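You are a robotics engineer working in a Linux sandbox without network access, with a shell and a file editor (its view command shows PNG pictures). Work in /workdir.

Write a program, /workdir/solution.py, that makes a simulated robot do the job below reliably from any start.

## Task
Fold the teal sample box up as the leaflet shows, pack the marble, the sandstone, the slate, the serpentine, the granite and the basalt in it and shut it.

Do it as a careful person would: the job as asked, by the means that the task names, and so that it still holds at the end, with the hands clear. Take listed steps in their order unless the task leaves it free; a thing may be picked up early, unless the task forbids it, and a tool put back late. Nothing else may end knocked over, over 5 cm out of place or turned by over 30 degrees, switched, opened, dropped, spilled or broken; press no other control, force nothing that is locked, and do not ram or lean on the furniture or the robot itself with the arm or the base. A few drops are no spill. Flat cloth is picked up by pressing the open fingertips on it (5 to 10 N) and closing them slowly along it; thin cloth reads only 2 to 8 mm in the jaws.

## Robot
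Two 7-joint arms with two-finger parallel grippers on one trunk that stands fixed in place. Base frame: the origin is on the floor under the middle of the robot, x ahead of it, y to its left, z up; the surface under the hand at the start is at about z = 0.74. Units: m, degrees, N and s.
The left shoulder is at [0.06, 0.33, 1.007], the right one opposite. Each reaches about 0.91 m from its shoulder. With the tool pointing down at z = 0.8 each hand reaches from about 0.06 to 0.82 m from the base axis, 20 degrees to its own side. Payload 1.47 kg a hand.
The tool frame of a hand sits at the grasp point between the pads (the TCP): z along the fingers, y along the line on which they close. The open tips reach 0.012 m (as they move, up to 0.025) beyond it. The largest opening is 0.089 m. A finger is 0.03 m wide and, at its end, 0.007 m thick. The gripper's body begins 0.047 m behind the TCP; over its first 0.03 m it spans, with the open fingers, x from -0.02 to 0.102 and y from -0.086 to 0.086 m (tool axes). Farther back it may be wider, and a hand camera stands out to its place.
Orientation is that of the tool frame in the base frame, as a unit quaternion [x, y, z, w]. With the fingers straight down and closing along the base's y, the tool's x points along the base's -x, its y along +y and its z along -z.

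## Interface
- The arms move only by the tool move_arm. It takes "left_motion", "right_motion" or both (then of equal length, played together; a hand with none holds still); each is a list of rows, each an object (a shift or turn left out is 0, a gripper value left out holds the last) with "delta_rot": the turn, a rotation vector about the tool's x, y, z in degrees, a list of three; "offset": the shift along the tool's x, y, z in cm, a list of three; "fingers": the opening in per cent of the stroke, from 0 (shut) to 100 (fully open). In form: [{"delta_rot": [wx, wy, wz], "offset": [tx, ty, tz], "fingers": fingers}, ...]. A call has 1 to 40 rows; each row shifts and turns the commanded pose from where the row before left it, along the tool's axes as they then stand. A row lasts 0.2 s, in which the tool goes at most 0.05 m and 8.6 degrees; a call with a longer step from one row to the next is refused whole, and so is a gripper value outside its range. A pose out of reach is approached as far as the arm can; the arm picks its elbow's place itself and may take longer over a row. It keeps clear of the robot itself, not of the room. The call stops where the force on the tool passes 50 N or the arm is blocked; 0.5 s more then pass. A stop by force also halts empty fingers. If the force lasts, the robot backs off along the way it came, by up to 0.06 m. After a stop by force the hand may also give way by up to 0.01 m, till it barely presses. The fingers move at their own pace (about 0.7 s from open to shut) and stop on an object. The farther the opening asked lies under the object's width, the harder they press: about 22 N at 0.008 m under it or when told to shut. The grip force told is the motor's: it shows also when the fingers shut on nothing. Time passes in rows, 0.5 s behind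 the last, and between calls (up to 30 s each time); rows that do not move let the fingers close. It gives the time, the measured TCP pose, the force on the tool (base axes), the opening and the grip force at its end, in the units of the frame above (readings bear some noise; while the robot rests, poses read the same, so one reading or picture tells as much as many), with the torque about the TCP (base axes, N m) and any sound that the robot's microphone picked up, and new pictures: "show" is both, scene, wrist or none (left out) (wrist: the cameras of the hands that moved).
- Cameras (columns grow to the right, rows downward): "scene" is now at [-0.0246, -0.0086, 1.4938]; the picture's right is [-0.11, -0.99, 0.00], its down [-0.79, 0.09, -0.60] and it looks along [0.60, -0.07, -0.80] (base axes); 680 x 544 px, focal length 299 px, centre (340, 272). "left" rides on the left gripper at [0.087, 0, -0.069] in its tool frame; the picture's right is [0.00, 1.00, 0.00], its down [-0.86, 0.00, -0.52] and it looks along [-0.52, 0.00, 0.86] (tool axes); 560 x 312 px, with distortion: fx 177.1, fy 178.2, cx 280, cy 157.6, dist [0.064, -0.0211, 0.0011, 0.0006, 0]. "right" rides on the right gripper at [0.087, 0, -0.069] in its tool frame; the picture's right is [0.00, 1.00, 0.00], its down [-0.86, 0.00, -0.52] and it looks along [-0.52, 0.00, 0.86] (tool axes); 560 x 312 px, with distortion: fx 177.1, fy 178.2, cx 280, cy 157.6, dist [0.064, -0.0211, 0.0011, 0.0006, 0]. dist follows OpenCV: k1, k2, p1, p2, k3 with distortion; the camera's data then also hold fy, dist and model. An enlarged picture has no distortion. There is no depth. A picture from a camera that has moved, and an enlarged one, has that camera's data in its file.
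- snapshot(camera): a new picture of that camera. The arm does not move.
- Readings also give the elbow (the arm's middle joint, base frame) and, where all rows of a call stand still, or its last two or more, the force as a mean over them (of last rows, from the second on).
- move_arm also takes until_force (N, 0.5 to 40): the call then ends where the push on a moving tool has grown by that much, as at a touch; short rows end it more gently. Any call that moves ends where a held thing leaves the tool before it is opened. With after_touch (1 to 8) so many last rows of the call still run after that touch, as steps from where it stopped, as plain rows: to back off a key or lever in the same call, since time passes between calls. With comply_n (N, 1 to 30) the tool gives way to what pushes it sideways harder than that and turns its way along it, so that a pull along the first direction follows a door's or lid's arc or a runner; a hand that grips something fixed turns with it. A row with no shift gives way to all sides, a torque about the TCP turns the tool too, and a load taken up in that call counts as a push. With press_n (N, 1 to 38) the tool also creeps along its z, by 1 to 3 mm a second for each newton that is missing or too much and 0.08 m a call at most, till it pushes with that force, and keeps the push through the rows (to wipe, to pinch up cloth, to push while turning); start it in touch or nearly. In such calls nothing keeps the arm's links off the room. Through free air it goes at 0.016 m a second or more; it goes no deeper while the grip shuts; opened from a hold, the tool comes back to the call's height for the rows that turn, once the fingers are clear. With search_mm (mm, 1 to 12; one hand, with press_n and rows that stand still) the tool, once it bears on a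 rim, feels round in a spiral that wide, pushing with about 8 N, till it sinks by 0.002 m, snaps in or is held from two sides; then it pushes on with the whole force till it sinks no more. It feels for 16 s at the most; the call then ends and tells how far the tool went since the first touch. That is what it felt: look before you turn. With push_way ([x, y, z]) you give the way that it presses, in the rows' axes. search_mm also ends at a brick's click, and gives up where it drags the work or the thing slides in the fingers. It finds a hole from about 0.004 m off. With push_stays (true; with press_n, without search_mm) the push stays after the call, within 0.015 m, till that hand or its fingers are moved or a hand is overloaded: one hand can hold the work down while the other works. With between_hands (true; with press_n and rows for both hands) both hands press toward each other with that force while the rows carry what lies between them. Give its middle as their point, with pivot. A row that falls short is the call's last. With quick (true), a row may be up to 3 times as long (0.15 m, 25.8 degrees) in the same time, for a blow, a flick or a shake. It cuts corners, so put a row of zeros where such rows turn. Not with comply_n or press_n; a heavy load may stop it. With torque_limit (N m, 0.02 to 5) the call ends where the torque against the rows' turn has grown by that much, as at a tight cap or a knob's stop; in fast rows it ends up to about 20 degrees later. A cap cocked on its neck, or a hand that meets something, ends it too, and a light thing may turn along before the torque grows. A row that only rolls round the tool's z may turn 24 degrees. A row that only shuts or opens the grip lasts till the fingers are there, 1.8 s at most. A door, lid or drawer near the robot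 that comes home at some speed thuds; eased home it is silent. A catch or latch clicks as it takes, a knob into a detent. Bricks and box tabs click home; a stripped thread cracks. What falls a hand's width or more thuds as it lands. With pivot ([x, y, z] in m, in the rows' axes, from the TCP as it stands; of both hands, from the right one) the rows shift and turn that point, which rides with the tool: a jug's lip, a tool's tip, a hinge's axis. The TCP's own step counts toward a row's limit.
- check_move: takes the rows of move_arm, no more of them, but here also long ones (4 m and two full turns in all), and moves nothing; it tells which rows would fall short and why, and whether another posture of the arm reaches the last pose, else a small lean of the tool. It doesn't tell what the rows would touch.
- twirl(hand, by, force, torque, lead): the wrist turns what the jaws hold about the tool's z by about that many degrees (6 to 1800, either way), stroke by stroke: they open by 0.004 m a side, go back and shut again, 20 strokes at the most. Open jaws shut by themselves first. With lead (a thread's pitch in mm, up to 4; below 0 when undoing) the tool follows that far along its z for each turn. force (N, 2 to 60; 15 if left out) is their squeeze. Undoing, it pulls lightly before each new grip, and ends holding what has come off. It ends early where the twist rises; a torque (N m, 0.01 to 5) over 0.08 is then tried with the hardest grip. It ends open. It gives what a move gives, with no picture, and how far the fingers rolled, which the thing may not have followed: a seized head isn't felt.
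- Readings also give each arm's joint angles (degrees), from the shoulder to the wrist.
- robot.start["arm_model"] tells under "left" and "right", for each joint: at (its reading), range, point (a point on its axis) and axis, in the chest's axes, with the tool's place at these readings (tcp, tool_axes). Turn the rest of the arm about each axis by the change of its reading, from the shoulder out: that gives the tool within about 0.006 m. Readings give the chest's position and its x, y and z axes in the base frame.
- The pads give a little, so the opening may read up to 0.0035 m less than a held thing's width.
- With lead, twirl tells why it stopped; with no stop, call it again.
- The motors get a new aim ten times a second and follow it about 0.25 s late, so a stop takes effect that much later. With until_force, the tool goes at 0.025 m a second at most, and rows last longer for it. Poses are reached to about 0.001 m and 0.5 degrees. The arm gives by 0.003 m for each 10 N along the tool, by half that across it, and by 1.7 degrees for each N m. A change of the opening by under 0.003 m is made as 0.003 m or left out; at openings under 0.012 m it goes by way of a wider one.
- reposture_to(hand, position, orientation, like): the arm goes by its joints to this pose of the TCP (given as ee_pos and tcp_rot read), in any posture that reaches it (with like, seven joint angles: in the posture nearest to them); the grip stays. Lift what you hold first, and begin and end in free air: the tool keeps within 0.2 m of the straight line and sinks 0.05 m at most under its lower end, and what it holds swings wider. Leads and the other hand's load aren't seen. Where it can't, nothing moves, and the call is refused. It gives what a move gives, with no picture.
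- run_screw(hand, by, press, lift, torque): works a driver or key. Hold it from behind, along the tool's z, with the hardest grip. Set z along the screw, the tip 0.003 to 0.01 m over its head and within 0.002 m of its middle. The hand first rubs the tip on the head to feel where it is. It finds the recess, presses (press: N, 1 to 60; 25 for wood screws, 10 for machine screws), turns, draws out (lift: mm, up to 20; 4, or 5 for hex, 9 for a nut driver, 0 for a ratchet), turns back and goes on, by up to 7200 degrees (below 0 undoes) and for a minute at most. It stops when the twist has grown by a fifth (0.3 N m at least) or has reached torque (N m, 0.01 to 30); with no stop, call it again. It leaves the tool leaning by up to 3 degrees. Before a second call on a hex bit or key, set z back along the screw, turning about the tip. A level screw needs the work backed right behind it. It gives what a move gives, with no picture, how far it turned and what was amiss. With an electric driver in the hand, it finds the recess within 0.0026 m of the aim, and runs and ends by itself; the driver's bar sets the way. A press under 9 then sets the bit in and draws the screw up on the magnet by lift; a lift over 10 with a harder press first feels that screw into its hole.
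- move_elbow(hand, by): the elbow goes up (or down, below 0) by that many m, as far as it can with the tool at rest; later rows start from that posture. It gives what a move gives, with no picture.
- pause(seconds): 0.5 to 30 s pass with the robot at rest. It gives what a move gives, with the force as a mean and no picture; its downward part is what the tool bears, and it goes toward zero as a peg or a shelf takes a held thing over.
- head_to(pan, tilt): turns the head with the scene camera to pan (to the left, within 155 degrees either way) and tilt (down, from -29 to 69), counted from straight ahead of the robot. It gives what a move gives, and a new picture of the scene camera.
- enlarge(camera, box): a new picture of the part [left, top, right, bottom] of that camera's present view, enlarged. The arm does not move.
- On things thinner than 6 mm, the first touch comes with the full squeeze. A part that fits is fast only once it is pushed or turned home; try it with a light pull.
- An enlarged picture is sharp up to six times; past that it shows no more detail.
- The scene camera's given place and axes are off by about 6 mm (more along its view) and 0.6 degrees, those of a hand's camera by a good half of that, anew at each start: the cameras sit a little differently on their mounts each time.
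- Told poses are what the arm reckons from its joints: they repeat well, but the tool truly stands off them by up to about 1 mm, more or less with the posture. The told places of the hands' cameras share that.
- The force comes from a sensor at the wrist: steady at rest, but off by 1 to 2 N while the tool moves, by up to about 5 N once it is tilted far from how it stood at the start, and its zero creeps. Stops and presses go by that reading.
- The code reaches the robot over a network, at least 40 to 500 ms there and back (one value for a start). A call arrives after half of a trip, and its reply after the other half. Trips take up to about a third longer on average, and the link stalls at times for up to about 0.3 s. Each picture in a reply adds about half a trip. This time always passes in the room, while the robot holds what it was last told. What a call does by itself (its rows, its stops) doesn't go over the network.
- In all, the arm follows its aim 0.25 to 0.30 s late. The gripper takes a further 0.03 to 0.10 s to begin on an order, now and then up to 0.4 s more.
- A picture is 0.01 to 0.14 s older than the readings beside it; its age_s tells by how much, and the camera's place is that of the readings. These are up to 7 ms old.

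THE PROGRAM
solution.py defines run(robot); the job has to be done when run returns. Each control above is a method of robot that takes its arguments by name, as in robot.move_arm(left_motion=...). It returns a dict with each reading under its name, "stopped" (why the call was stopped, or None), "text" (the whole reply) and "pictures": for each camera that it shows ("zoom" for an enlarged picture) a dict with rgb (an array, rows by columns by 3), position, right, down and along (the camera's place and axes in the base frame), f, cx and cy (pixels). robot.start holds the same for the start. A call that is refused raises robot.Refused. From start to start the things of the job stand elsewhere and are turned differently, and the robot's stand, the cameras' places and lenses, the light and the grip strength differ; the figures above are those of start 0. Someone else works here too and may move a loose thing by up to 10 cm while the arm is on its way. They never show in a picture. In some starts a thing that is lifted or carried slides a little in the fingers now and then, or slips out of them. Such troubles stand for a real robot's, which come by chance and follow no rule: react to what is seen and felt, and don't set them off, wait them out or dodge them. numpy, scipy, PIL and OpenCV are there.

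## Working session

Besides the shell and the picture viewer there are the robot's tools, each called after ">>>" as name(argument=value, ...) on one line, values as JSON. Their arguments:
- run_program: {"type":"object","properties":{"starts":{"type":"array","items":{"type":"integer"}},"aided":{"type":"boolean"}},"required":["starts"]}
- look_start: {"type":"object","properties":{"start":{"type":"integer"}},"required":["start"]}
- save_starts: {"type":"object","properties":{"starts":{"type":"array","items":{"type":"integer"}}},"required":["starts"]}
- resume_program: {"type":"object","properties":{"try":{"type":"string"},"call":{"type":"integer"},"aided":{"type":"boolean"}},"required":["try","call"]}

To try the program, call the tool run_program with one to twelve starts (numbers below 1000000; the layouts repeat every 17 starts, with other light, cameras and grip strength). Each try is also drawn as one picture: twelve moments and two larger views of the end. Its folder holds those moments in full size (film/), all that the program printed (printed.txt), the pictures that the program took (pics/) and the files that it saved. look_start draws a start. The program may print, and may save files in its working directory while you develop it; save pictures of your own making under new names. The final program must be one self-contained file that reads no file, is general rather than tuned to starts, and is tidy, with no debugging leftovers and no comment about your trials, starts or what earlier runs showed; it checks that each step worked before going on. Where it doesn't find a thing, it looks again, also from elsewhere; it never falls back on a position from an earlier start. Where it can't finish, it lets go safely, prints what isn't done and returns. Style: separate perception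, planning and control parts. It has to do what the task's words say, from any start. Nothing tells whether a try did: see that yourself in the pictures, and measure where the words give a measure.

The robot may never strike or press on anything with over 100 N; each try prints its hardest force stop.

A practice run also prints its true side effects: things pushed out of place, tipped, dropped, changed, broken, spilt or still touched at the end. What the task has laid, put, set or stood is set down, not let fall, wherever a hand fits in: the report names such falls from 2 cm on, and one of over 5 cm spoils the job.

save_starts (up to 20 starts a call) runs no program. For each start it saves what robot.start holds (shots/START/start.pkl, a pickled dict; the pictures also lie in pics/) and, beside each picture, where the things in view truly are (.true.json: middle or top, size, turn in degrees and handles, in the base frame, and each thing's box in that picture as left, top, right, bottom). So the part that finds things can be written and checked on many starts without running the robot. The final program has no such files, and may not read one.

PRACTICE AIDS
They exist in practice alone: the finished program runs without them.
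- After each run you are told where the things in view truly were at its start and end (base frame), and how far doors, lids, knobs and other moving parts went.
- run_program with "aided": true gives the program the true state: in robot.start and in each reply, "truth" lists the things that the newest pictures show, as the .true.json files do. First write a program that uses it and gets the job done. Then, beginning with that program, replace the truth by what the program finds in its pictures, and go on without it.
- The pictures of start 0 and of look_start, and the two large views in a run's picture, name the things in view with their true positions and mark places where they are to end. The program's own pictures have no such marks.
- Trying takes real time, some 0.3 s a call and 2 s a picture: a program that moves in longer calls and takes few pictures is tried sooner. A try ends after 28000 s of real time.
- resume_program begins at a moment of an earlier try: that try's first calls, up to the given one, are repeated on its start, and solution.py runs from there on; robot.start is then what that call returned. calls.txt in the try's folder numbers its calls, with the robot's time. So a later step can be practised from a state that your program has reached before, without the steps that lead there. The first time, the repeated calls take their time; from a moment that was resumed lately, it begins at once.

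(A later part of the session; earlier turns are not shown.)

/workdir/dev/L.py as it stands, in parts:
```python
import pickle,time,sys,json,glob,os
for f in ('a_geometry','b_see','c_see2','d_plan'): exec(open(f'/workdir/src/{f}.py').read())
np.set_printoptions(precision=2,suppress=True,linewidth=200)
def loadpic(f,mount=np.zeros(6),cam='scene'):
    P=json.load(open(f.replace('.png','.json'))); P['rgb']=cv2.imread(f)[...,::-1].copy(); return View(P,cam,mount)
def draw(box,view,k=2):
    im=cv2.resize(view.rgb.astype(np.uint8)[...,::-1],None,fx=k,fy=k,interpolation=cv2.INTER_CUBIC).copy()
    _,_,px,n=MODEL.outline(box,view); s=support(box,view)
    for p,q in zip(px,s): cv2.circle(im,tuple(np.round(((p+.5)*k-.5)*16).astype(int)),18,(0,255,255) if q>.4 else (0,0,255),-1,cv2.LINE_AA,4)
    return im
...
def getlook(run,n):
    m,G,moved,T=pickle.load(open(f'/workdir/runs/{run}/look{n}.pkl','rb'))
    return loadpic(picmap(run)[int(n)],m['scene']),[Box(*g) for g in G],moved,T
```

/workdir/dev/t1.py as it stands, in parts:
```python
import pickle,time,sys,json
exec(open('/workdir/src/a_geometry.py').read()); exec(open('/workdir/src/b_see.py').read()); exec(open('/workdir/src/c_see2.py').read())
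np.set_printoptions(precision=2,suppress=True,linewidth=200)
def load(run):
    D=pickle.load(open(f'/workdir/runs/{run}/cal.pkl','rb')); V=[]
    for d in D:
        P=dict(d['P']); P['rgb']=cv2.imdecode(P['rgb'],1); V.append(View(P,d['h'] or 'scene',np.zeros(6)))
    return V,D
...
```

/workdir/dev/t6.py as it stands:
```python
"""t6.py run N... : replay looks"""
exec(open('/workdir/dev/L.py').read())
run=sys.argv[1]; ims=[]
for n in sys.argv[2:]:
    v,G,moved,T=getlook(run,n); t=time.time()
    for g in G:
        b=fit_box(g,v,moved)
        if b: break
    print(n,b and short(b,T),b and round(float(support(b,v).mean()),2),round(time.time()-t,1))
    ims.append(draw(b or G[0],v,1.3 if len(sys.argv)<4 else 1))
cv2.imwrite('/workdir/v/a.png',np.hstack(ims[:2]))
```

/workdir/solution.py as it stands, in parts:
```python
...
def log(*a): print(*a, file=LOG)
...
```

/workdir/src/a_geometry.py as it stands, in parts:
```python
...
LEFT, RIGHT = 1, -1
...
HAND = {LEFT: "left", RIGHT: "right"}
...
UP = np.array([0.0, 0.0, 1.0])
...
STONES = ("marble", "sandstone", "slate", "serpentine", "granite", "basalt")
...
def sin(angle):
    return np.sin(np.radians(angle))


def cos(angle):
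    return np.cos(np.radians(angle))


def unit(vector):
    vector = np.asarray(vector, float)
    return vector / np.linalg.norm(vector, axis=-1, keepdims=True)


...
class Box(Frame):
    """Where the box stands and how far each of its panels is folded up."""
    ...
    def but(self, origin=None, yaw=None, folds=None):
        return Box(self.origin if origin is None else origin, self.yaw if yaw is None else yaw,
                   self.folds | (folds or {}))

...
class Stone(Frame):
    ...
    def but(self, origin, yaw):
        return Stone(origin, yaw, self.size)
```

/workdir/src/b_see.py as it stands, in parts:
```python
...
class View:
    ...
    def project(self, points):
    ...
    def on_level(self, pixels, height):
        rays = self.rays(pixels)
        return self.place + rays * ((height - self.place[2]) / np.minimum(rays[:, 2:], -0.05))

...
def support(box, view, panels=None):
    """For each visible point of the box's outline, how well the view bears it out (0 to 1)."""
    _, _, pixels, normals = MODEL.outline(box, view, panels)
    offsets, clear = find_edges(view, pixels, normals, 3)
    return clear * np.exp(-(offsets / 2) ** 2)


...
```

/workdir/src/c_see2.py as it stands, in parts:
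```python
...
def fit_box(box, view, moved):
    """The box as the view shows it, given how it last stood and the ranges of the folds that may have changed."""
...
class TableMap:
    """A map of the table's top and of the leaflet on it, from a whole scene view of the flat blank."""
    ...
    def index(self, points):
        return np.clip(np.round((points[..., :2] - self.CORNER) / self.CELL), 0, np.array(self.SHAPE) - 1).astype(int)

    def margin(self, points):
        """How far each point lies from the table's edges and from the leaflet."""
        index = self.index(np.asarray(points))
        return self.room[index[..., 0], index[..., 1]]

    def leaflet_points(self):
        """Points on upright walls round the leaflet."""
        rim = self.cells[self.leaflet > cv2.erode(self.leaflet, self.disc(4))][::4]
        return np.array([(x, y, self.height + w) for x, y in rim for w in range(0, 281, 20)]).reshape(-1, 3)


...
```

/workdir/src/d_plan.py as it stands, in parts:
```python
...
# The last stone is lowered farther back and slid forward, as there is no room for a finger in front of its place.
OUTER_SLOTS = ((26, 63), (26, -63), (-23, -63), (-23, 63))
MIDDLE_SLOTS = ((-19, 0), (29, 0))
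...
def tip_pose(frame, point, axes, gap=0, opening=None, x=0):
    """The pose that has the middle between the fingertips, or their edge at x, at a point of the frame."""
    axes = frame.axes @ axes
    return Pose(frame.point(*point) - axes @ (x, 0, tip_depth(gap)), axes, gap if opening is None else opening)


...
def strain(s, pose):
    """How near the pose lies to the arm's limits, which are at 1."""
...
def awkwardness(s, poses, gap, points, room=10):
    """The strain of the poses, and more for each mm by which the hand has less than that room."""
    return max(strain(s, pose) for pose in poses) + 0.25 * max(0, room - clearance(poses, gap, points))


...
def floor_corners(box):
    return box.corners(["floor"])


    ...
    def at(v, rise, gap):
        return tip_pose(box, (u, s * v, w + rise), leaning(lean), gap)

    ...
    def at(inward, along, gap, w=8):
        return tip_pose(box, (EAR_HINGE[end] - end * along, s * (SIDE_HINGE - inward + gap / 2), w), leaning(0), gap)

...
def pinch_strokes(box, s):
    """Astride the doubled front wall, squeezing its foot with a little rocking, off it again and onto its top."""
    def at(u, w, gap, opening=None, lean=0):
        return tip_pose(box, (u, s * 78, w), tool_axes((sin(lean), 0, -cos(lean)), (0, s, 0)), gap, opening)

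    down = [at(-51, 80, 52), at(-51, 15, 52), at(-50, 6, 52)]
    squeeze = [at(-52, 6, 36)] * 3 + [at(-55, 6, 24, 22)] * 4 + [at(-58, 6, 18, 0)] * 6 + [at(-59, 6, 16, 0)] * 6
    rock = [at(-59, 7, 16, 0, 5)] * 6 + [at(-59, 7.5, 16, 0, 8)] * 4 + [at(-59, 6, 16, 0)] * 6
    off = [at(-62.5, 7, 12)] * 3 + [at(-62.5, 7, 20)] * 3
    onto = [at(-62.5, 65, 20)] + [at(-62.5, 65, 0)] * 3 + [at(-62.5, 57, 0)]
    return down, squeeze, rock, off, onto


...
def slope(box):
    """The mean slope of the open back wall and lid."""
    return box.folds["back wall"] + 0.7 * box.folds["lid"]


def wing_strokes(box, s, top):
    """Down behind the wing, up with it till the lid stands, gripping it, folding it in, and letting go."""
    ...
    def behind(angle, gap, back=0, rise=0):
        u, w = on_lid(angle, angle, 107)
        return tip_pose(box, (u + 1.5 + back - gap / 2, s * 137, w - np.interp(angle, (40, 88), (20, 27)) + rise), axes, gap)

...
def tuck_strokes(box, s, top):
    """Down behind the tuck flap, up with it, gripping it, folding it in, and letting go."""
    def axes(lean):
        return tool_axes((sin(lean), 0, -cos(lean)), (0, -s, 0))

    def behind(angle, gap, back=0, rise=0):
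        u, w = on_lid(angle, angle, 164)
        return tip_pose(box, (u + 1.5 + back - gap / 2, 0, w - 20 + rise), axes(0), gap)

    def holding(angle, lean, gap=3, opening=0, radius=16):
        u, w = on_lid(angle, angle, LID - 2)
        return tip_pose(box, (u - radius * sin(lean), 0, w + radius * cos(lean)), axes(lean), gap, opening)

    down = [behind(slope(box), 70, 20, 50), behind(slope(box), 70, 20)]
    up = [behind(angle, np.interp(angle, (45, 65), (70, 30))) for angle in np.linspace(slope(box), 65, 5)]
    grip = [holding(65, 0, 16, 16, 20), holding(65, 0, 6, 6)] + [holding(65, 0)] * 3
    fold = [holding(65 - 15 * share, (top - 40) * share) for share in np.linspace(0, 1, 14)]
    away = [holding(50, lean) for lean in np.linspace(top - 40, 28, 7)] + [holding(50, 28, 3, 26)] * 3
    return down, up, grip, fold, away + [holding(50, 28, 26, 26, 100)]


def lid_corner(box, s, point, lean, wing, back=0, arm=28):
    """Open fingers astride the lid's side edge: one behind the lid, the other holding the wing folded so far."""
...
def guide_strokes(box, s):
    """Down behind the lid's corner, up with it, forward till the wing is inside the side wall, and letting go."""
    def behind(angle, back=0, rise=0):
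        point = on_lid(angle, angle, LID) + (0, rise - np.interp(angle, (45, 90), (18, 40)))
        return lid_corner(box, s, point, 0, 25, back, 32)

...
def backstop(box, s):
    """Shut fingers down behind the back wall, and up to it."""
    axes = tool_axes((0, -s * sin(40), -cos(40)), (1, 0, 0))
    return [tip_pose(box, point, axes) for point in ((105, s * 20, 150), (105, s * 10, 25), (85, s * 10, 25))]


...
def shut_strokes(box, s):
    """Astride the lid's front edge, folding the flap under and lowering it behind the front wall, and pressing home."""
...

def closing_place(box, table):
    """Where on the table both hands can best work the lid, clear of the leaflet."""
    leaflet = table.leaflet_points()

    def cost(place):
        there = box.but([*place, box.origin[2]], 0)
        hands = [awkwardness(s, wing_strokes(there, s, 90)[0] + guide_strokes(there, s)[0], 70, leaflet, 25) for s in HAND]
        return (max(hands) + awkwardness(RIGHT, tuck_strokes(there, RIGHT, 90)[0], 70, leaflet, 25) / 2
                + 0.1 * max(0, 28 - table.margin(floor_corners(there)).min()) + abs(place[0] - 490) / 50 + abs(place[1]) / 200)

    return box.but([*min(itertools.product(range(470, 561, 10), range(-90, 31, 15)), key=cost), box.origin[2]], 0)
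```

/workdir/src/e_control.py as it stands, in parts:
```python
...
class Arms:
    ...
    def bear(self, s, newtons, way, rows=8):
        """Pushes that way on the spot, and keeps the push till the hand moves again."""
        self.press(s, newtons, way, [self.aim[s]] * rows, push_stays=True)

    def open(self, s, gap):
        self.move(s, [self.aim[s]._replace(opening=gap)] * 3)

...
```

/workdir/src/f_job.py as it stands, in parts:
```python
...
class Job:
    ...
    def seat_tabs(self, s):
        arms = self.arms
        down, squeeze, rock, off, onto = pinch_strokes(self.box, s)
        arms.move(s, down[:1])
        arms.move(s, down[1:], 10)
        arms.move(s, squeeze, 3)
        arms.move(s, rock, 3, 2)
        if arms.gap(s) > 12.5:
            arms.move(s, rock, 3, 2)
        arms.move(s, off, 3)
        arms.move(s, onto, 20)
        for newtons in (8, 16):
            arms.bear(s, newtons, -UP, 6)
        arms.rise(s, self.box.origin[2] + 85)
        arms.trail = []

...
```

View /workdir/v/a.png

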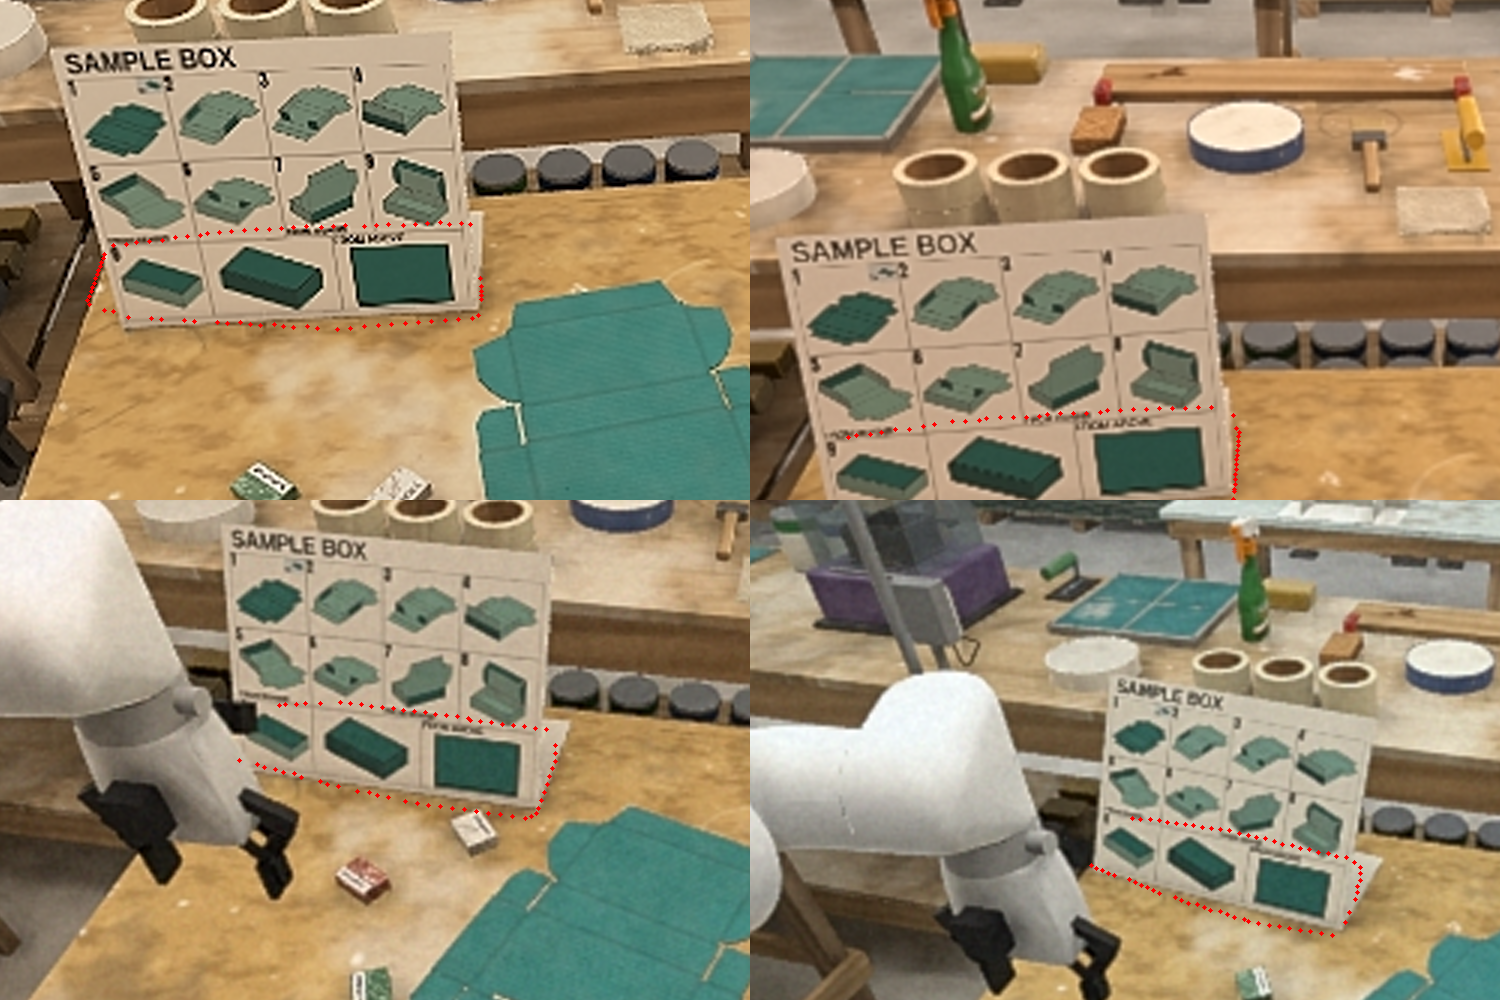

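```bash
cd /workdir && cat > dev/t8.py <<'E'
exec(open("/workdir/dev/L.py").read())
from scipy.optimize import least_squares
v=loadpic('/workdir/runs/046_start0/pics/004_scene.png')
px=(np.array([(125,328),(468,315),(52,45),(448,33)])+(400,350)-1)/3
F=v.on_level(px[:2],740); print(F)
d=unit(F[1]-F[0]); n=np.cross(UP,d)
r=least_squares(lambda p:(v.project(F+p[0]*n+p[1]*UP)-px[2:]).ravel(),[50,250]); print(r.x,r.fun,n)
def stages(b):
    w=b.but(folds={'back wall':36}); t=b.but(folds={'back wall':39}); g=b.but(folds={'back wall':43}); sh=b.but(folds={'back wall':88.5,'lid':53,'tuck flap':65})
    o={}
    for s in HAND:
        o['w'+HAND[s][0]]=[strain(s,p) for st in wing_strokes(w,s,108) for p in st]
        o['g'+HAND[s][0]]=[strain(s,p) for st in guide_strokes(g,s) for p in st]
    o['t']=[strain(RIGHT,p) for st in tuck_strokes(t,RIGHT,118) for p in st]
    o['s']=[strain(RIGHT,p) for st in shut_strokes(sh,RIGHT) for p in st]
    o['b']=[strain(LEFT,p) for p in backstop(sh,LEFT)]
    return ' '.join(f'{k}{max(v):.1f}@{np.argmax(v)}' for k,v in o.items())
for x in (440,460,480,500):
    for y in (-70,-35,0): print(x,y,stages(Box((x,y,740),0)))
E
python3 dev/t8.py
```

```text
[[813.93 492.21 740.  ]
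 [790.98  84.82 740.  ]]
[150.8  267.19] [ 0.56 -0.18 -2.29  0.26] [ 1.   -0.06  0.  ]
440 -70 wl0.0@0 gl0.6@0 wr0.1@26 gr0.8@38 t0.6@0 s0.6@12 b0.0@0
440 -35 wl0.0@0 gl0.4@0 wr0.0@0 gr0.6@38 t0.7@0 s0.6@12 b0.0@0
440 0 wl0.0@0 gl0.3@38 wr0.0@0 gr0.3@38 t0.9@0 s0.7@12 b0.0@0
460 -70 wl0.0@0 gl0.8@0 wr0.0@0 gr0.6@38 t0.8@0 s0.5@12 b0.0@0
460 -35 wl0.0@0 gl0.6@0 wr0.0@0 gr0.4@38 t0.9@0 s0.6@12 b0.0@0
460 0 wl0.0@0 gl0.5@0 wr0.0@0 gr0.5@0 t1.1@0 s0.6@12 b0.0@0
480 -70 wl0.1@0 gl1.0@0 wr0.0@0 gr0.5@0 t1.0@0 s0.5@12 b0.0@0
480 -35 wl0.0@0 gl0.8@0 wr0.0@0 gr0.6@0 t1.1@0 s0.5@12 b0.0@0
480 0 wl0.0@0 gl0.7@0 wr0.0@0 gr0.7@0 t1.3@0 s0.6@12 b0.0@0
500 -70 wl0.3@0 gl1.2@0 wr0.0@0 gr0.7@0 t1.2@0 s0.5@12 b0.0@0
500 -35 wl0.2@0 gl1.0@0 wr0.1@0 gr0.8@0 t1.3@0 s0.5@12 b0.0@0
500 0 wl0.1@0 gl0.9@0 wr0.1@0 gr0.9@0 t1.5@0 s0.6@12 b0.0@0
```

```bash
cd /workdir && cat > dev/sub.py <<'E'
A,B,C,D,E_,F=['/workdir/src/'+n for n in ('a_geometry.py','b_see.py','c_see2.py','d_plan.py','e_control.py','f_job.py')]
def sub(p,a,b,n=1):
    s=open(p).read(); assert s.count(a)>=1,(p,a); assert n==0 or s.count(a)==1,('many',a); open(p,'w').write(s.replace(a,b))
def cut(p,start,end,new):
    s=open(p).read(); assert s.count(start)==1,start; a=s.index(start); b=s.index(end,a+1) if end else len(s); open(p,'w').write(s[:a]+new+s[b:])
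E
python3 - <<'E'
exec(open('/workdir/dev/sub.py').read())
sub(D,'''        return tip_pose(box, (u + 1.5 + back - gap / 2, 0, w - 20 + rise), axes(0), gap)
''','''        lean = np.interp(angle, (45, 65), (10, 0))
        tip = (u + 1.5 + back, s * 20, w - np.interp(angle, (45, 65), (15, 20)) + rise)
        return tip_pose(box, tip - gap / 2 * np.array([cos(lean), 0, sin(lean)]), axes(lean), gap)
''')
sub(D,"(u - radius * sin(lean), 0, w + radius * cos(lean))","(u - radius * sin(lean), s * 20, w + radius * cos(lean))")
sub(D,"down = [behind(slope(box), 70, 20, 50), behind(slope(box), 70, 20)]","down = [behind(slope(box), 80, 20, 45), behind(slope(box), 80, 20)]")
sub(D,"np.interp(angle, (45, 65), (70, 30))","np.interp(angle, (45, 65), (80, 30))")
sub(D,"return lid_corner(box, s, point, 0, 25, back, 32)","return lid_corner(box, s, point, np.interp(angle, (45, 75), (12, 0)), 25, back, 32)")
sub(D,"OUTER_SLOTS = ((26, 63), (26, -63), (-23, -63), (-23, 63))","OUTER_SLOTS = ((26, 61), (26, -61), (-23, -61), (-23, 61))")
cut(D,"def closing_place",None,'''def closing_place(box, table):
    """Where on the table both hands can best work the lid, clear of the leaflet."""
    leaflet = table.leaflet_points()

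    def cost(place):
        there = Box([*place, box.origin[2]], 0, {"back wall": 38})
        reaches = [(s, wing_strokes(there, s, 90)[0] + guide_strokes(there, s)[0]) for s in HAND]
        reaches.append((RIGHT, tuck_strokes(there, RIGHT, 90)[0]))
        effort = max(awkwardness(s, poses, 80, leaflet, 25) for s, poses in reaches)
        overhang = max(0, 24 - table.margin(floor_corners(there)).min())
        return max(effort, 0.6) + overhang / 20 + np.linalg.norm(np.subtract(place, (480, -30))) / 500

    return box.but([*min(itertools.product(range(460, 541, 10), range(-90, 31, 15)), key=cost), box.origin[2]], 0)
''')
sub(C,'''"""Points on upright walls round the leaflet."""''','''"""Points round the leaflet, whose stand leans back."""''')
sub(C,"(x, y, self.height + w) for","(x + 0.4 * w, y, self.height + w) for")
sub(F,"for newtons in (8, 16):\n            arms.bear(s, newtons, -UP, 6)","for newtons, rows in ((8, 6), (24, 14)):\n            arms.bear(s, newtons, -UP, rows)")
sub(D,"onto = [at(-62.5, 65, 20)] + [at(-62.5, 65, 0)] * 3 + [at(-62.5, 57, 0)]","onto = [at(-62.5, 65, 20)] + [at(-60, 65, 0)] * 3 + [at(-60, 57, 0)]")
E
cat > dev/t8.py <<'E'
exec(open("/workdir/dev/L.py").read())
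def stages(b):
    w=b.but(folds={'back wall':36}); t=b.but(folds={'back wall':39}); g=b.but(folds={'back wall':43}); sh=b.but(folds={'back wall':88.5,'lid':53,'tuck flap':65})
    o={}
    for s in HAND:
        o['w'+HAND[s][0]]=[strain(s,p) for st in wing_strokes(w,s,108) for p in st]
        o['g'+HAND[s][0]]=[strain(s,p) for st in guide_strokes(g,s) for p in st]
    o['t']=[strain(RIGHT,p) for st in tuck_strokes(t,RIGHT,118) for p in st]
    o['s']=[strain(RIGHT,p) for st in shut_strokes(sh,RIGHT) for p in st]
    return ' '.join(f'{k}{max(v):.1f}@{np.argmax(v)}' for k,v in o.items())
for k in (0,1,4,8,12,16):
    t=TableMap.__new__(TableMap); t.__dict__.update(pickle.load(open(f'/workdir/dev/table{k}.pkl','rb'))); t0=time.time()
    b=closing_place(Box((500,0,740),0),t); print(k,b.origin,stages(b),round(time.time()-t0,1))
E
python3 dev/t8.py; python3 build.py dev
```

```text
0 [480. -30. 740.] wl0.0@0 gl0.2@0 wr0.0@0 gr0.2@38 t0.5@0 s0.6@12 0.9
1 [480. -30. 740.] wl0.0@0 gl0.2@0 wr0.0@0 gr0.2@38 t0.5@0 s0.6@12 0.8
4 [480. -30. 740.] wl0.0@0 gl0.2@0 wr0.0@0 gr0.2@38 t0.5@0 s0.6@12 0.8
8 [510. -60. 740.] wl0.3@0 gl0.6@0 wr0.1@0 gr0.2@0 t0.7@0 s0.5@12 0.8
12 [480. -30. 740.] wl0.0@0 gl0.2@0 wr0.0@0 gr0.2@38 t0.5@0 s0.6@12 0.8
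16 [470. -30. 740.] wl0.0@0 gl0.1@0 wr0.0@0 gr0.3@38 t0.4@0 s0.6@12 0.9
```

>>> run_program(starts=[8], aided=true)

```text
start 8: the program ran to its end; ended at 824 s after 395 calls; force stops 0; side effects: none; picture: runs/054_start8/film.png
truly, at the start (base frame, m): teal sample box middle [0.586, 0.04, 0.741], turned -65.0 degrees; marble middle [0.476, 0.338, 0.75], turned -155.0 degrees; teal sample box inside top [0.587, 0.041, 0.743], turned -65.0 degrees; sandstone middle [0.637, -0.342, 0.75], turned 80.0 degrees; slate middle [0.683, -0.197, 0.75], turned -176.0 degrees; serpentine middle [0.685, 0.346, 0.75], turned 11.0 degrees; granite middle [0.586, 0.294, 0.75], turned -45.0 degrees; basalt middle [0.754, -0.313, 0.75], turned -34.0 degrees; teal sample box left front ear middle [0.444, 0.125, 0.741], turned to -0.0 degrees (shut 90.0, open 0.0); teal sample box left side middle [0.527, 0.164, 0.741], turned to 0.0 degrees (shut 90.0, open 0.0); teal sample box left back ear middle [0.61, 0.203, 0.741], turned to 0.0 degrees (shut 90.0, open 0.0); teal sample box front wall middle [0.503, 0.001, 0.741], turned to -0.0 degrees (shut 90.0, open 0.0); teal sample box wall top middle [0.476, -0.011, 0.741], turned to -0.0 degrees (shut 90.0, open 0.0); teal sample box inner wall middle [0.451, -0.024, 0.741], turned to -0.0 degrees (shut 90.0, open 0.0); teal sample box back wall middle [0.669, 0.08, 0.741], turned to -0.0 degrees (shut 90.0, open 0.0); teal sample box left lid wing middle [0.697, 0.232, 0.741], turned to 0.0 degrees (shut 90.0, open 0.0)
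truly, at the end (base frame, m): teal sample box middle [0.498, -0.06, 0.741], turned -90.0 degrees; marble middle [0.526, 0.0, 0.753], turned -90.0 degrees; teal sample box inside top [0.5, -0.06, 0.743], turned -90.0 degrees; sandstone middle [0.523, -0.12, 0.753], turned 90.0 degrees; slate middle [0.477, -0.122, 0.753], turned 90.0 degrees; serpentine middle [0.478, 0.0, 0.753], turned 90.0 degrees; granite middle [0.474, -0.059, 0.753], turned 90.0 degrees; teal sample box right side middle [0.497, -0.172, 0.767], turned to 89.2 degrees (shut 90.0, open 0.0); teal sample box right lid wing middle [0.5, -0.168, 0.774], turned to 87.8 degrees (shut 90.0, open 0.0); teal sample box right front ear middle [0.434, -0.142, 0.767], turned to 89.6 degrees (shut 90.0, open 0.0); teal sample box right back ear middle [0.561, -0.144, 0.767], turned to 89.5 degrees (shut 90.0, open 0.0)
truly, parts that move: teal sample box left front ear turns from 90 (shut) to 0 (open) degrees: -0 at the start, -27.9 to 161.2 on the way, 89.6 at the end; teal sample box left side turns from 90 (shut) to 0 (open) degrees: 0 at the start, 0 to 146.5 on the way, 89.8 at the end; teal sample box left back ear turns from 90 (shut) to 0 (open) degrees: 0 at the start, -27.9 to 160.7 on the way, 89.5 at the end; teal sample box front wall turns from 90 (shut) to 0 (open) degrees: -0 at the start, -0 to 91.1 on the way, 89.4 at the end; teal sample box wall top turns from 90 (shut) to 0 (open) degrees: -0 at the start, -0 to 95.2 on the way, 87.2 at the end; teal sample box inner wall turns from 90 (shut) to 0 (open) degrees: -0 at the start, -0 to 108.6 on the way, 92 at the end; teal sample box back wall turns from 90 (shut) to 0 (open) degrees: -0 at the start, -1.1 to 90.6 on the way, 88.9 at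 the end; teal sample box left lid wing turns from 90 (shut) to 0 (open) degrees: 0 at the start, -0.1 to 107.8 on the way, 87.9 at the end
While folding the tuck flap: the flap is not in the fingers
DONE [395] LOOK (499.7,-60.1,738.9,-0.1) sup0.80 err[ 1.7 -0.1] -0.1 tilt0 fw=89 wt=84 iw=93 bw=89 lid=96 tf=89 ls=91 lfe=91 lbe=93 lw=88 rs=91/89 rfe=91/90 rbe=93/90 rw=61/88
```

```bash
cd /workdir; cat > dev/lg.sh <<'E'
#!/bin/bash
# lg.sh run [from [to]] : digest, or the full log between two call numbers
f=/workdir/runs/$1/log.txt
if [ -z "$2" ]; then grep "LOOK\|==\|STONES\|CHECK\|##\|STOP" $f | grep -v "as was asked\|setting the .* aside\|held thing left" | sed -e 's/ tilt0//' -e 's/ | .* ##/ ##/' | cut -c1-190
else awk -v a=$2 -v b=${3:-9999} '{n=substr($1,2)+0; if(n>=a&&n<=b)print}' $f | grep -v " park \|paus" | sed 's/ move / /' | cut -c1-200; fi
E
chmod +x dev/lg.sh; dev/lg.sh 054_start8 | sed -n '1,2p;16,200p' | sed -E 's/fw=8[0-9]([^ ]*) wt=[^ ]* iw=[^ ]* //; s/ [lr][fb]e=(8[5-9]|9[0-9])(\/[0-9]*)?//g; s/ [lr]s=(8[5-9]|9[0-9])(\/[0-9]*)?//g'; dev/lg.sh 054_start8 330
```

```text
[25] LOOK (585.9,40.5,738.9,25.6) sup0.99 err[-0.1  0.5] 0.6
[27] STONES marb[-1.   0.3]-0 sand[ 2.3 -0.3]1 slat[ 2.3 -0. ]-1 serp[-1.4  0.7]-1 gran[-1.3  1. ]0 basa[ 2.3 -0. ]0
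[148] == bringing the back of the box within reach (186s)
[161] LOOK (541.5,13.1,738.9,25.4) sup0.96 err[1.5 0.1] 0.4 fw=90 wt=84 iw=93 lbe=-12 rbe=-11
[161] == folding the left back ear (199s)
[178] LOOK (541.8,11.8,738.9,25.8) sup0.96 err[ 1.8 -0.2] 0.8 fw=90 wt=84 iw=93 rbe=-10
[178] == folding the right back ear (225s)
[195] LOOK (542.4,10.9,738.9,25.9) sup0.95 err[ 1.4 -0.1] -0.1 fw=90 wt=84 iw=93
[197] STONES marb[-1.   0.3]-0 sand[ 2.3 -0.3]1 slat[ 2.3 -0. ]-1 serp[-1.3  0.7]-1 gran[-1.3  1. ]0 basa[ 2.3 -0. ]0
[197] == folding the back wall (249s)
[209] LOOK (545.5,10.9,738.9,26.3) sup0.96 err[ 1.5 -0.1] 0.3 fw=90 wt=84 iw=93 bw=37
[209] == packing the marble (269s)
[211] CHECK marb[0.3 0.3]0 [ 82.8 324.2   0. ]
[222] CHECK marb[-0.5  1.5]0 [25.8 61.4  3. ]
[226] LOOK (545.5,11.1,738.9,26.2) sup0.95 err[1.5 0.1] 0.2 fw=90 wt=84 iw=93 bw=37
[226] == packing the sandstone (281s)
[228] CHECK sand[1.6 1. ]1 [ -72.2 -357.     0. ]
[239] CHECK sand[0.8 0.9]-0 [ 24.6 -59.2   3. ]
[243] LOOK (545.7,11.1,738.9,26.2) sup0.95 err[1.7 0.1] 0.2 fw=90 wt=84 iw=93 bw=38
[243] == packing the slate (293s)
[245] CHECK slat[0.6 1.7]-0 [  32.5 -246.2    0. ]
[256] CHECK slat[0.7 1.2]1 [-23.3 -60.9   3. ]
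[260] LOOK (545.8,10.3,738.9,26.4) sup0.95 err[1.8 0.3] 0.4 fw=90 wt=84 iw=93 bw=38
[260] == packing the serpentine (307s)
[262] CHECK serp[1.6 0.3]0 [275.4 238.5   0. ]
[273] CHECK serp[-0.9  1. ]0 [-23.3  62.6   3. ]
[277] LOOK (545.7,10.3,738.9,26.3) sup0.95 err[1.7 0.3] 0.3 fw=90 wt=84 iw=93 bw=38
[277] == packing the granite (321s)
[279] CHECK gran[-2.7 -0.4]0 [159.4 237.2   0. ]
[291] CHECK gran[0.  0.5]0 [-19.3   0.9   3. ]
[295] LOOK (544.7,9.9,738.9,26.3) sup0.95 err[ 1.7 -0.1] 0.3 fw=90 wt=84 iw=93 bw=37
[295] == packing the basalt (339s)
[297] CHECK basa[-0.3 -0. ]1 [  44.2 -382.1    0. ]
[309] CHECK basa[-0.  -0.3]0 [30.2 -0.6  3. ]
[313] LOOK (544.7,9.8,738.9,26.3) sup0.95 err[ 1.7 -0.2] 0.3 fw=90 wt=84 iw=93 bw=37
[313] == setting the box straight (356s)
[326] LOOK (510.7,-60.2,738.9,0.3) sup0.96 err[ 1.7 -0.2] 0.3 fw=90 wt=84 iw=93 bw=38
[326] == folding the left wing and the right wing (371s)
[341] LOOK (508.6,-60.4,738.9,0.3) sup0.96 err[ 1.6 -0.4] 0.3 fw=90 wt=84 iw=93 bw=39 lw=60 rw=60
[341] == folding the tuck flap (396s)
[351] LOOK (503.7,-59.9,738.9,0.2) sup0.96 err[1.7 0.1] 0.2 fw=90 wt=84 iw=93 bw=44 lw=60 rw=60
[363] LOOK (502.1,-60.1,738.9,-0.2) sup0.96 err[ 1.1 -0.1] 0.8 fw=90 wt=84 iw=93 bw=44 tf=68 lw=60 rw=60
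[363] == lowering the wings into the box (431s)
[377] LOOK (499.6,-60.0,738.9,-0.1) sup0.89 err[ 1.6 -0. ] -0.1 bw=92 lid=56 tf=68 lw=88 rw=61/87
[377] == shutting the lid (449s)
[395] LOOK (499.7,-60.1,738.9,-0.1) sup0.80 err[ 1.7 -0.1] -0.1 bw=89 lid=96 tf=89 lw=88 rw=61/88
[330] crease_flaps | l20 [ 61.8 136.7 132.7] F[1.8 0.6 0.4] g23.9 | r20 [  61.7 -136.8  133.1] F[-0.4 -0.4 -0.5] g24.4
[331] crease_flaps | l5 [ 68.6 137.5 132.3] F[0.8 1.9 0. ] g2.8 | r5 [  68.5 -136.6  133.1] F[-0.5  0.  -0.4] g2.8
[332] crease_flaps | l16 [ 40.2  97.6 132.3] F[-1.7  0.3 -0.3] g3.2 | r16 [ 40.5 -98.3 133.4] F[ 1.1 -0.6 -0.2] g3.2
[334] crease_flaps | l12 [ 41.6 122.2 217.3] F[-0.1  0.2 -0.1] g22.0 | r12 [  41.8 -121.9  217.5] F[-0.  -0.5 -1. ] g22.0
[341] LOOK (508.6,-60.4,738.9,0.3) sup0.96 err[ 1.6 -0.4] 0.3 tilt0 fw=90 wt=84 iw=93 bw=39 ls=90 lfe=91 lbe=93 lw=60 rs=89 rfe=91/90 rbe=93 rw=60
[341] == folding the tuck flap (396s)
[342] approach | r13 [214.  -19.7 163. ] F[-0.2 -0.6 -1.1] g79.9
[344] crease_flaps | r4 [213.7 -19.5 118.1] F[-0.5 -0.2 -0.1] g79.9
[345] crease_flaps | r10 [144.  -19.9 177.5] F[-0.1 -0.6 -0.4] g30.0
[346] crease_flaps | r5 [140.2 -20.4 177.5] F[ 1.6 -0.5  4.4] g8.0
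[347] back_out | r32 [-151.5 -409.   235.8] F[-0.2 -0.3 -0.6] g0.0
[351] LOOK (503.7,-59.9,738.9,0.2) sup0.96 err[1.7 0.1] 0.2 tilt0 fw=90 wt=84 iw=93 bw=44 ls=90 lfe=91 lbe=93 lw=60 rs=89 rfe=91/90 rbe=93 rw=60
[352] approach | r13 [202.7 -19.5 173.8] F[-0.4 -0.4 -0.5] g79.9
[354] crease_flaps | r4 [203.8 -20.3 129.6] F[-0.4  0.   0. ] g79.9
[355] crease_flaps | r10 [143.6 -19.7 176.9] F[ 0.3 -0.1 -0.5] g30.4
[356] crease_flaps | r5 [139.6 -19.8 175.9] F[ 0.3 -0.4  2.5] g3.6
[357] crease_flaps | r14 [161.3 -20.2 136.9] F[-0.6 -0.9  0.1] g3.2
[359] crease_flaps | r18 [130.3 -19.8 222.9] F[-0.5 -0.4 -0.4] g26.0
[363] LOOK (502.1,-60.1,738.9,-0.2) sup0.96 err[ 1.1 -0.1] 0.8 tilt0 fw=90 wt=84 iw=93 bw=44 tf=68 ls=90 lfe=91 lbe=93 lw=60 rs=89 rfe=91/90 rbe=93/90 rw=60
[363] == lowering the wings into the box (431s)
[364] approach | l14 [208.2 112.7 162.4] F[-0.3  0.2 -0.5] g69.2 | r14 [ 208.4 -112.6  162.8] F[-0.2 -0.5 -1. ] g69.2
[366] guide_wings | l4 [208.6 112.3 108.1] F[-0.4  0.3  0.1] g69.2 | r4 [ 208.5 -112.6  108.7] F[-0.5 -0.1 -0.4] g69.2
[367] guide_wings | l14 [ 75.9 109.  135.6] F[ 0.7  0.1 -0.4] g63.1 | r14 [  76.1 -109.4  136. ] F[-0.2 -0.6 -0.5] g63.1
[368] guide_wings | l27 [ -6.7 104.8  83.6] F[-0.8  4.6  3.3] g42.0 | r27 [  -6.4 -104.1   84.1] F[ 0.1 -3.   2.8] g41.6
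[370] guide_wings | l11 [ 35.8 113.  126.4] F[-0.5  0.4 -0.4] g70.0 | r11 [  35.8 -112.5  126.4] F[-0.2 -0.7 -0.7] g70.0
[377] LOOK (499.6,-60.0,738.9,-0.1) sup0.89 err[ 1.6 -0. ] -0.1 tilt0 fw=89 wt=84 iw=93 bw=92 lid=56 tf=68 ls=90 lfe=91 lbe=93 lw=88 rs=89 rfe=91/90 rbe=93/90 rw=61/87
[377] == shutting the lid (449s)
[378] approach | l14 [104.9  19.5 150.3] F[1.5 1.2 0.4] g0.0
[380] shut_lid | l7 [105.4  10.4  25.4] F[1.5 1.2 0.5] g0.0
[381] shut_lid | l4 [85.3 10.5 25.4] F[1.4 1.  0.3] g0.0
[382] approach | r13 [-34.1 -10.1 164.1] F[-0.4 -0.4 -0.6] g49.1
[383] shut_lid | r3 [-34.1  -9.8 111.8] F[-0.7 -0.8 -0.5] g49.1
[384] shut_lid | r17 [-36.8  -9.6  69.2] F[-2.4  0.8  0.5] g36.4
[385] shut_lid | r12 [-54.5  -9.7  54.3] F[-0.9 -1.4  2.9] g62.4
[387] rise | r3 [-54.3  -9.9 150.7] F[-0.4 -0.5 -0.6] g62.0
[388] shut_lid | l8 [105.7  20.3 151. ] F[1.6 1.3 0.4] g0.0
[395] LOOK (499.7,-60.1,738.9,-0.1) sup0.80 err[ 1.7 -0.1] -0.1 tilt0 fw=89 wt=84 iw=93 bw=89 lid=96 tf=89 ls=91 lfe=91 lbe=93 lw=88 rs=91/89 rfe=91/90 rbe=93/90 rw=61/88
```

View /workdir/runs/054_start8/film.png

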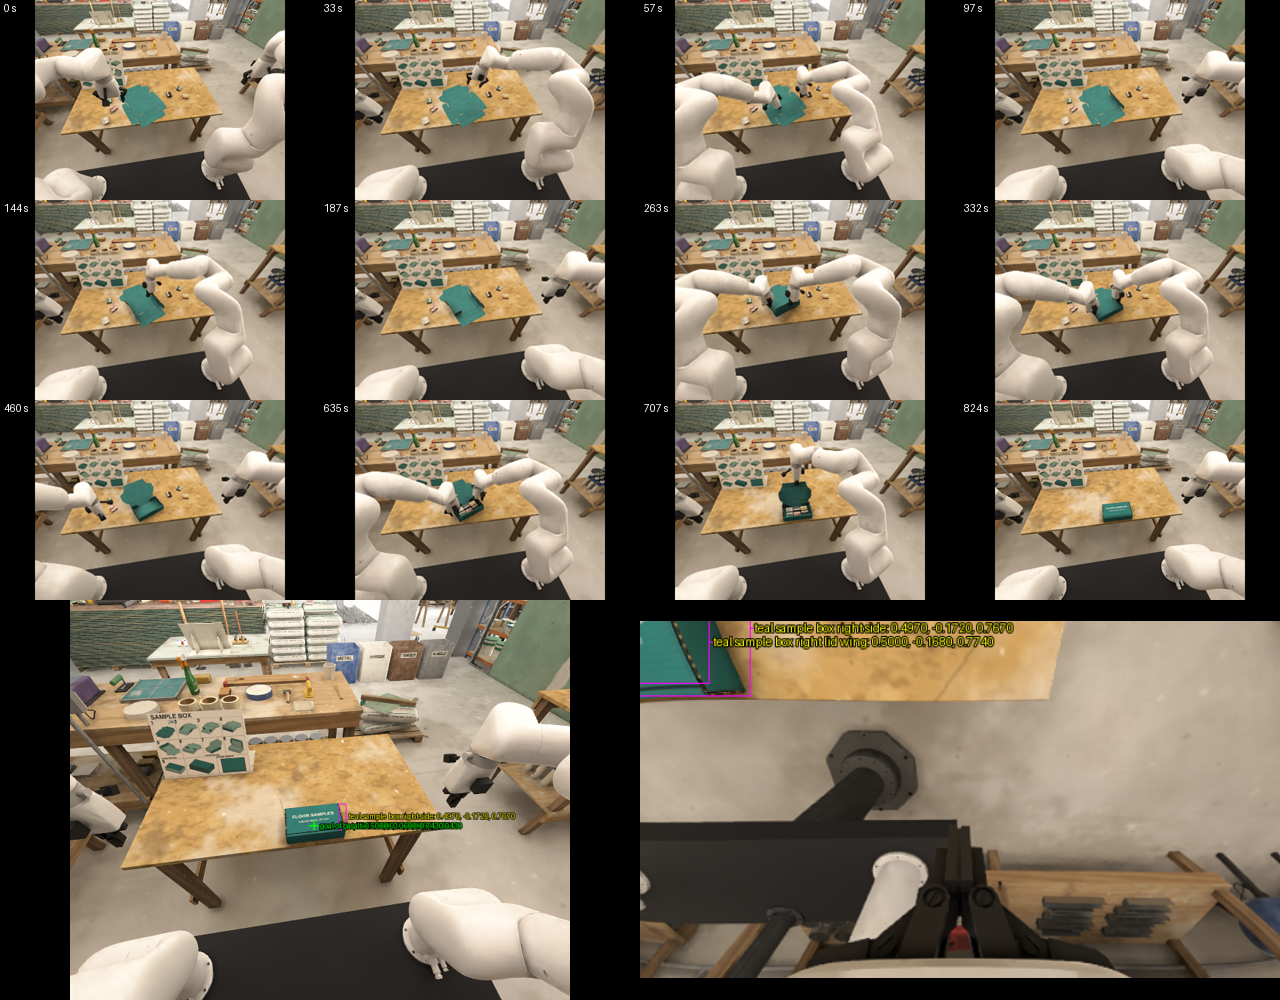

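```bash
cd /workdir && python3 dev/t6.py 054_start8 377 395; python3 - <<'E'
import pickle
for n in (363,377,395):
    T=pickle.load(open(f'/workdir/runs/054_start8/look{n}.pkl','rb'))[3]; print({k:v.get('now') for k,v in T.items()})
E
```

```text
377 (499.6,-60.0,-0.1) fw=89 wt=84 iw=93 bw=92 lid=56 tf=68 ls=90 lfe=91 lbe=93 lw=88 rs=89 rfe=91/90 rbe=93/90 rw=61/87 0.89 1.1
395 (499.7,-60.1,-0.1) fw=89 wt=84 iw=93 bw=89 lid=96 tf=89 ls=91 lfe=91 lbe=93 lw=88 rs=91/89 rfe=91/90 rbe=93/90 rw=61/88 0.8 0.6
{'teal sample box': None, 'marble': None, 'inside': None, 'sandstone': None, 'slate': None, 'serpentine': None, 'granite': None, 'basalt': None, 'right side': 89.2, 'right front ear': 89.6, 'right wing': 60.5, 'right back ear': 90.4}
{'teal sample box': None, 'marble': None, 'inside': None, 'sandstone': None, 'slate': None, 'serpentine': None, 'granite': None, 'basalt': None, 'right wing': 87.1, 'right side': 89.2, 'right front ear': 89.6, 'tuck flap': 67.6, 'right back ear': 90.4}
{'teal sample box': None, 'marble': None, 'inside': None, 'sandstone': None, 'slate': None, 'serpentine': None, 'granite': None, 'basalt': None, 'right side': 89.2, 'right wing': 87.8, 'right front ear': 89.6, 'right back ear': 89.5}
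```

View /workdir/v/a.png

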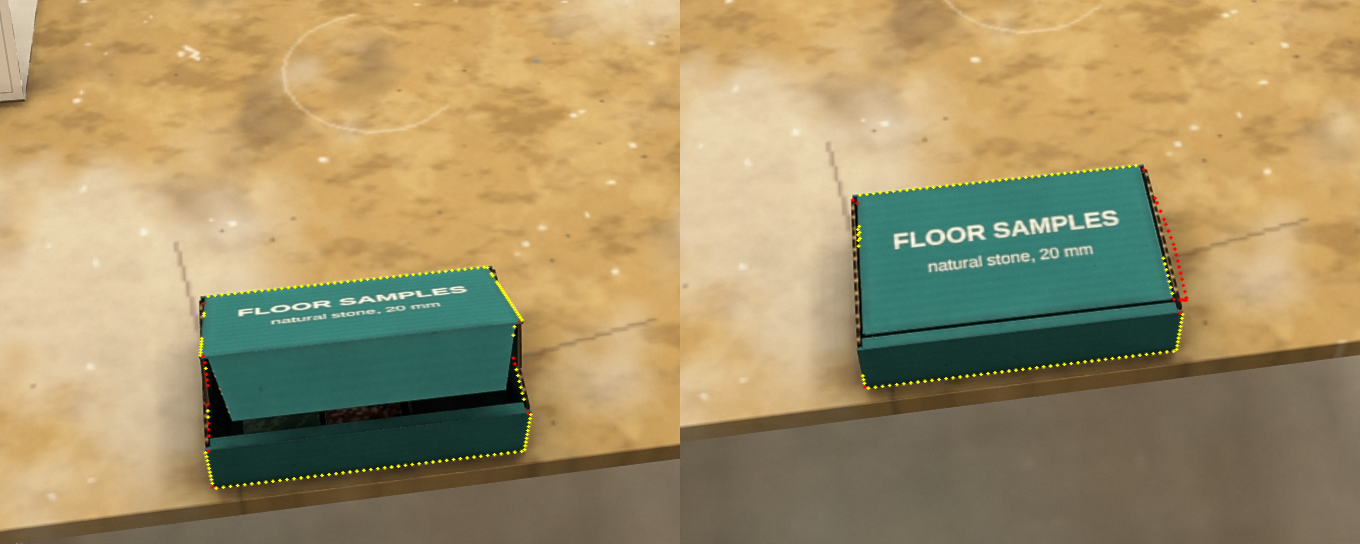

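```bash
cd /workdir && cat > dev/t7.py <<'E'
exec(open("/workdir/dev/L.py").read())
v,G,moved,T=getlook('054_start8',377)
b=fit_box(G[0],v,moved); ims=[]
for f in (45,61,75,87):
    t=b.but(folds={'right wing':f}); s=support(t,v); w=support(t,v,['right wing']); print(f,len(s),s.sum().round(1),len(w),w.sum().round(1))
    ims.append(draw(t,v,3)[760:1400,1380:1700])
cv2.imwrite('/workdir/v/a.png',np.hstack(ims))
E
python3 dev/t7.py
```

```text
45 169 126.9 24 0.3
61 163 144.3 0 0.0
75 173 142.8 12 0.0
87 166 146.4 7 4.2
```

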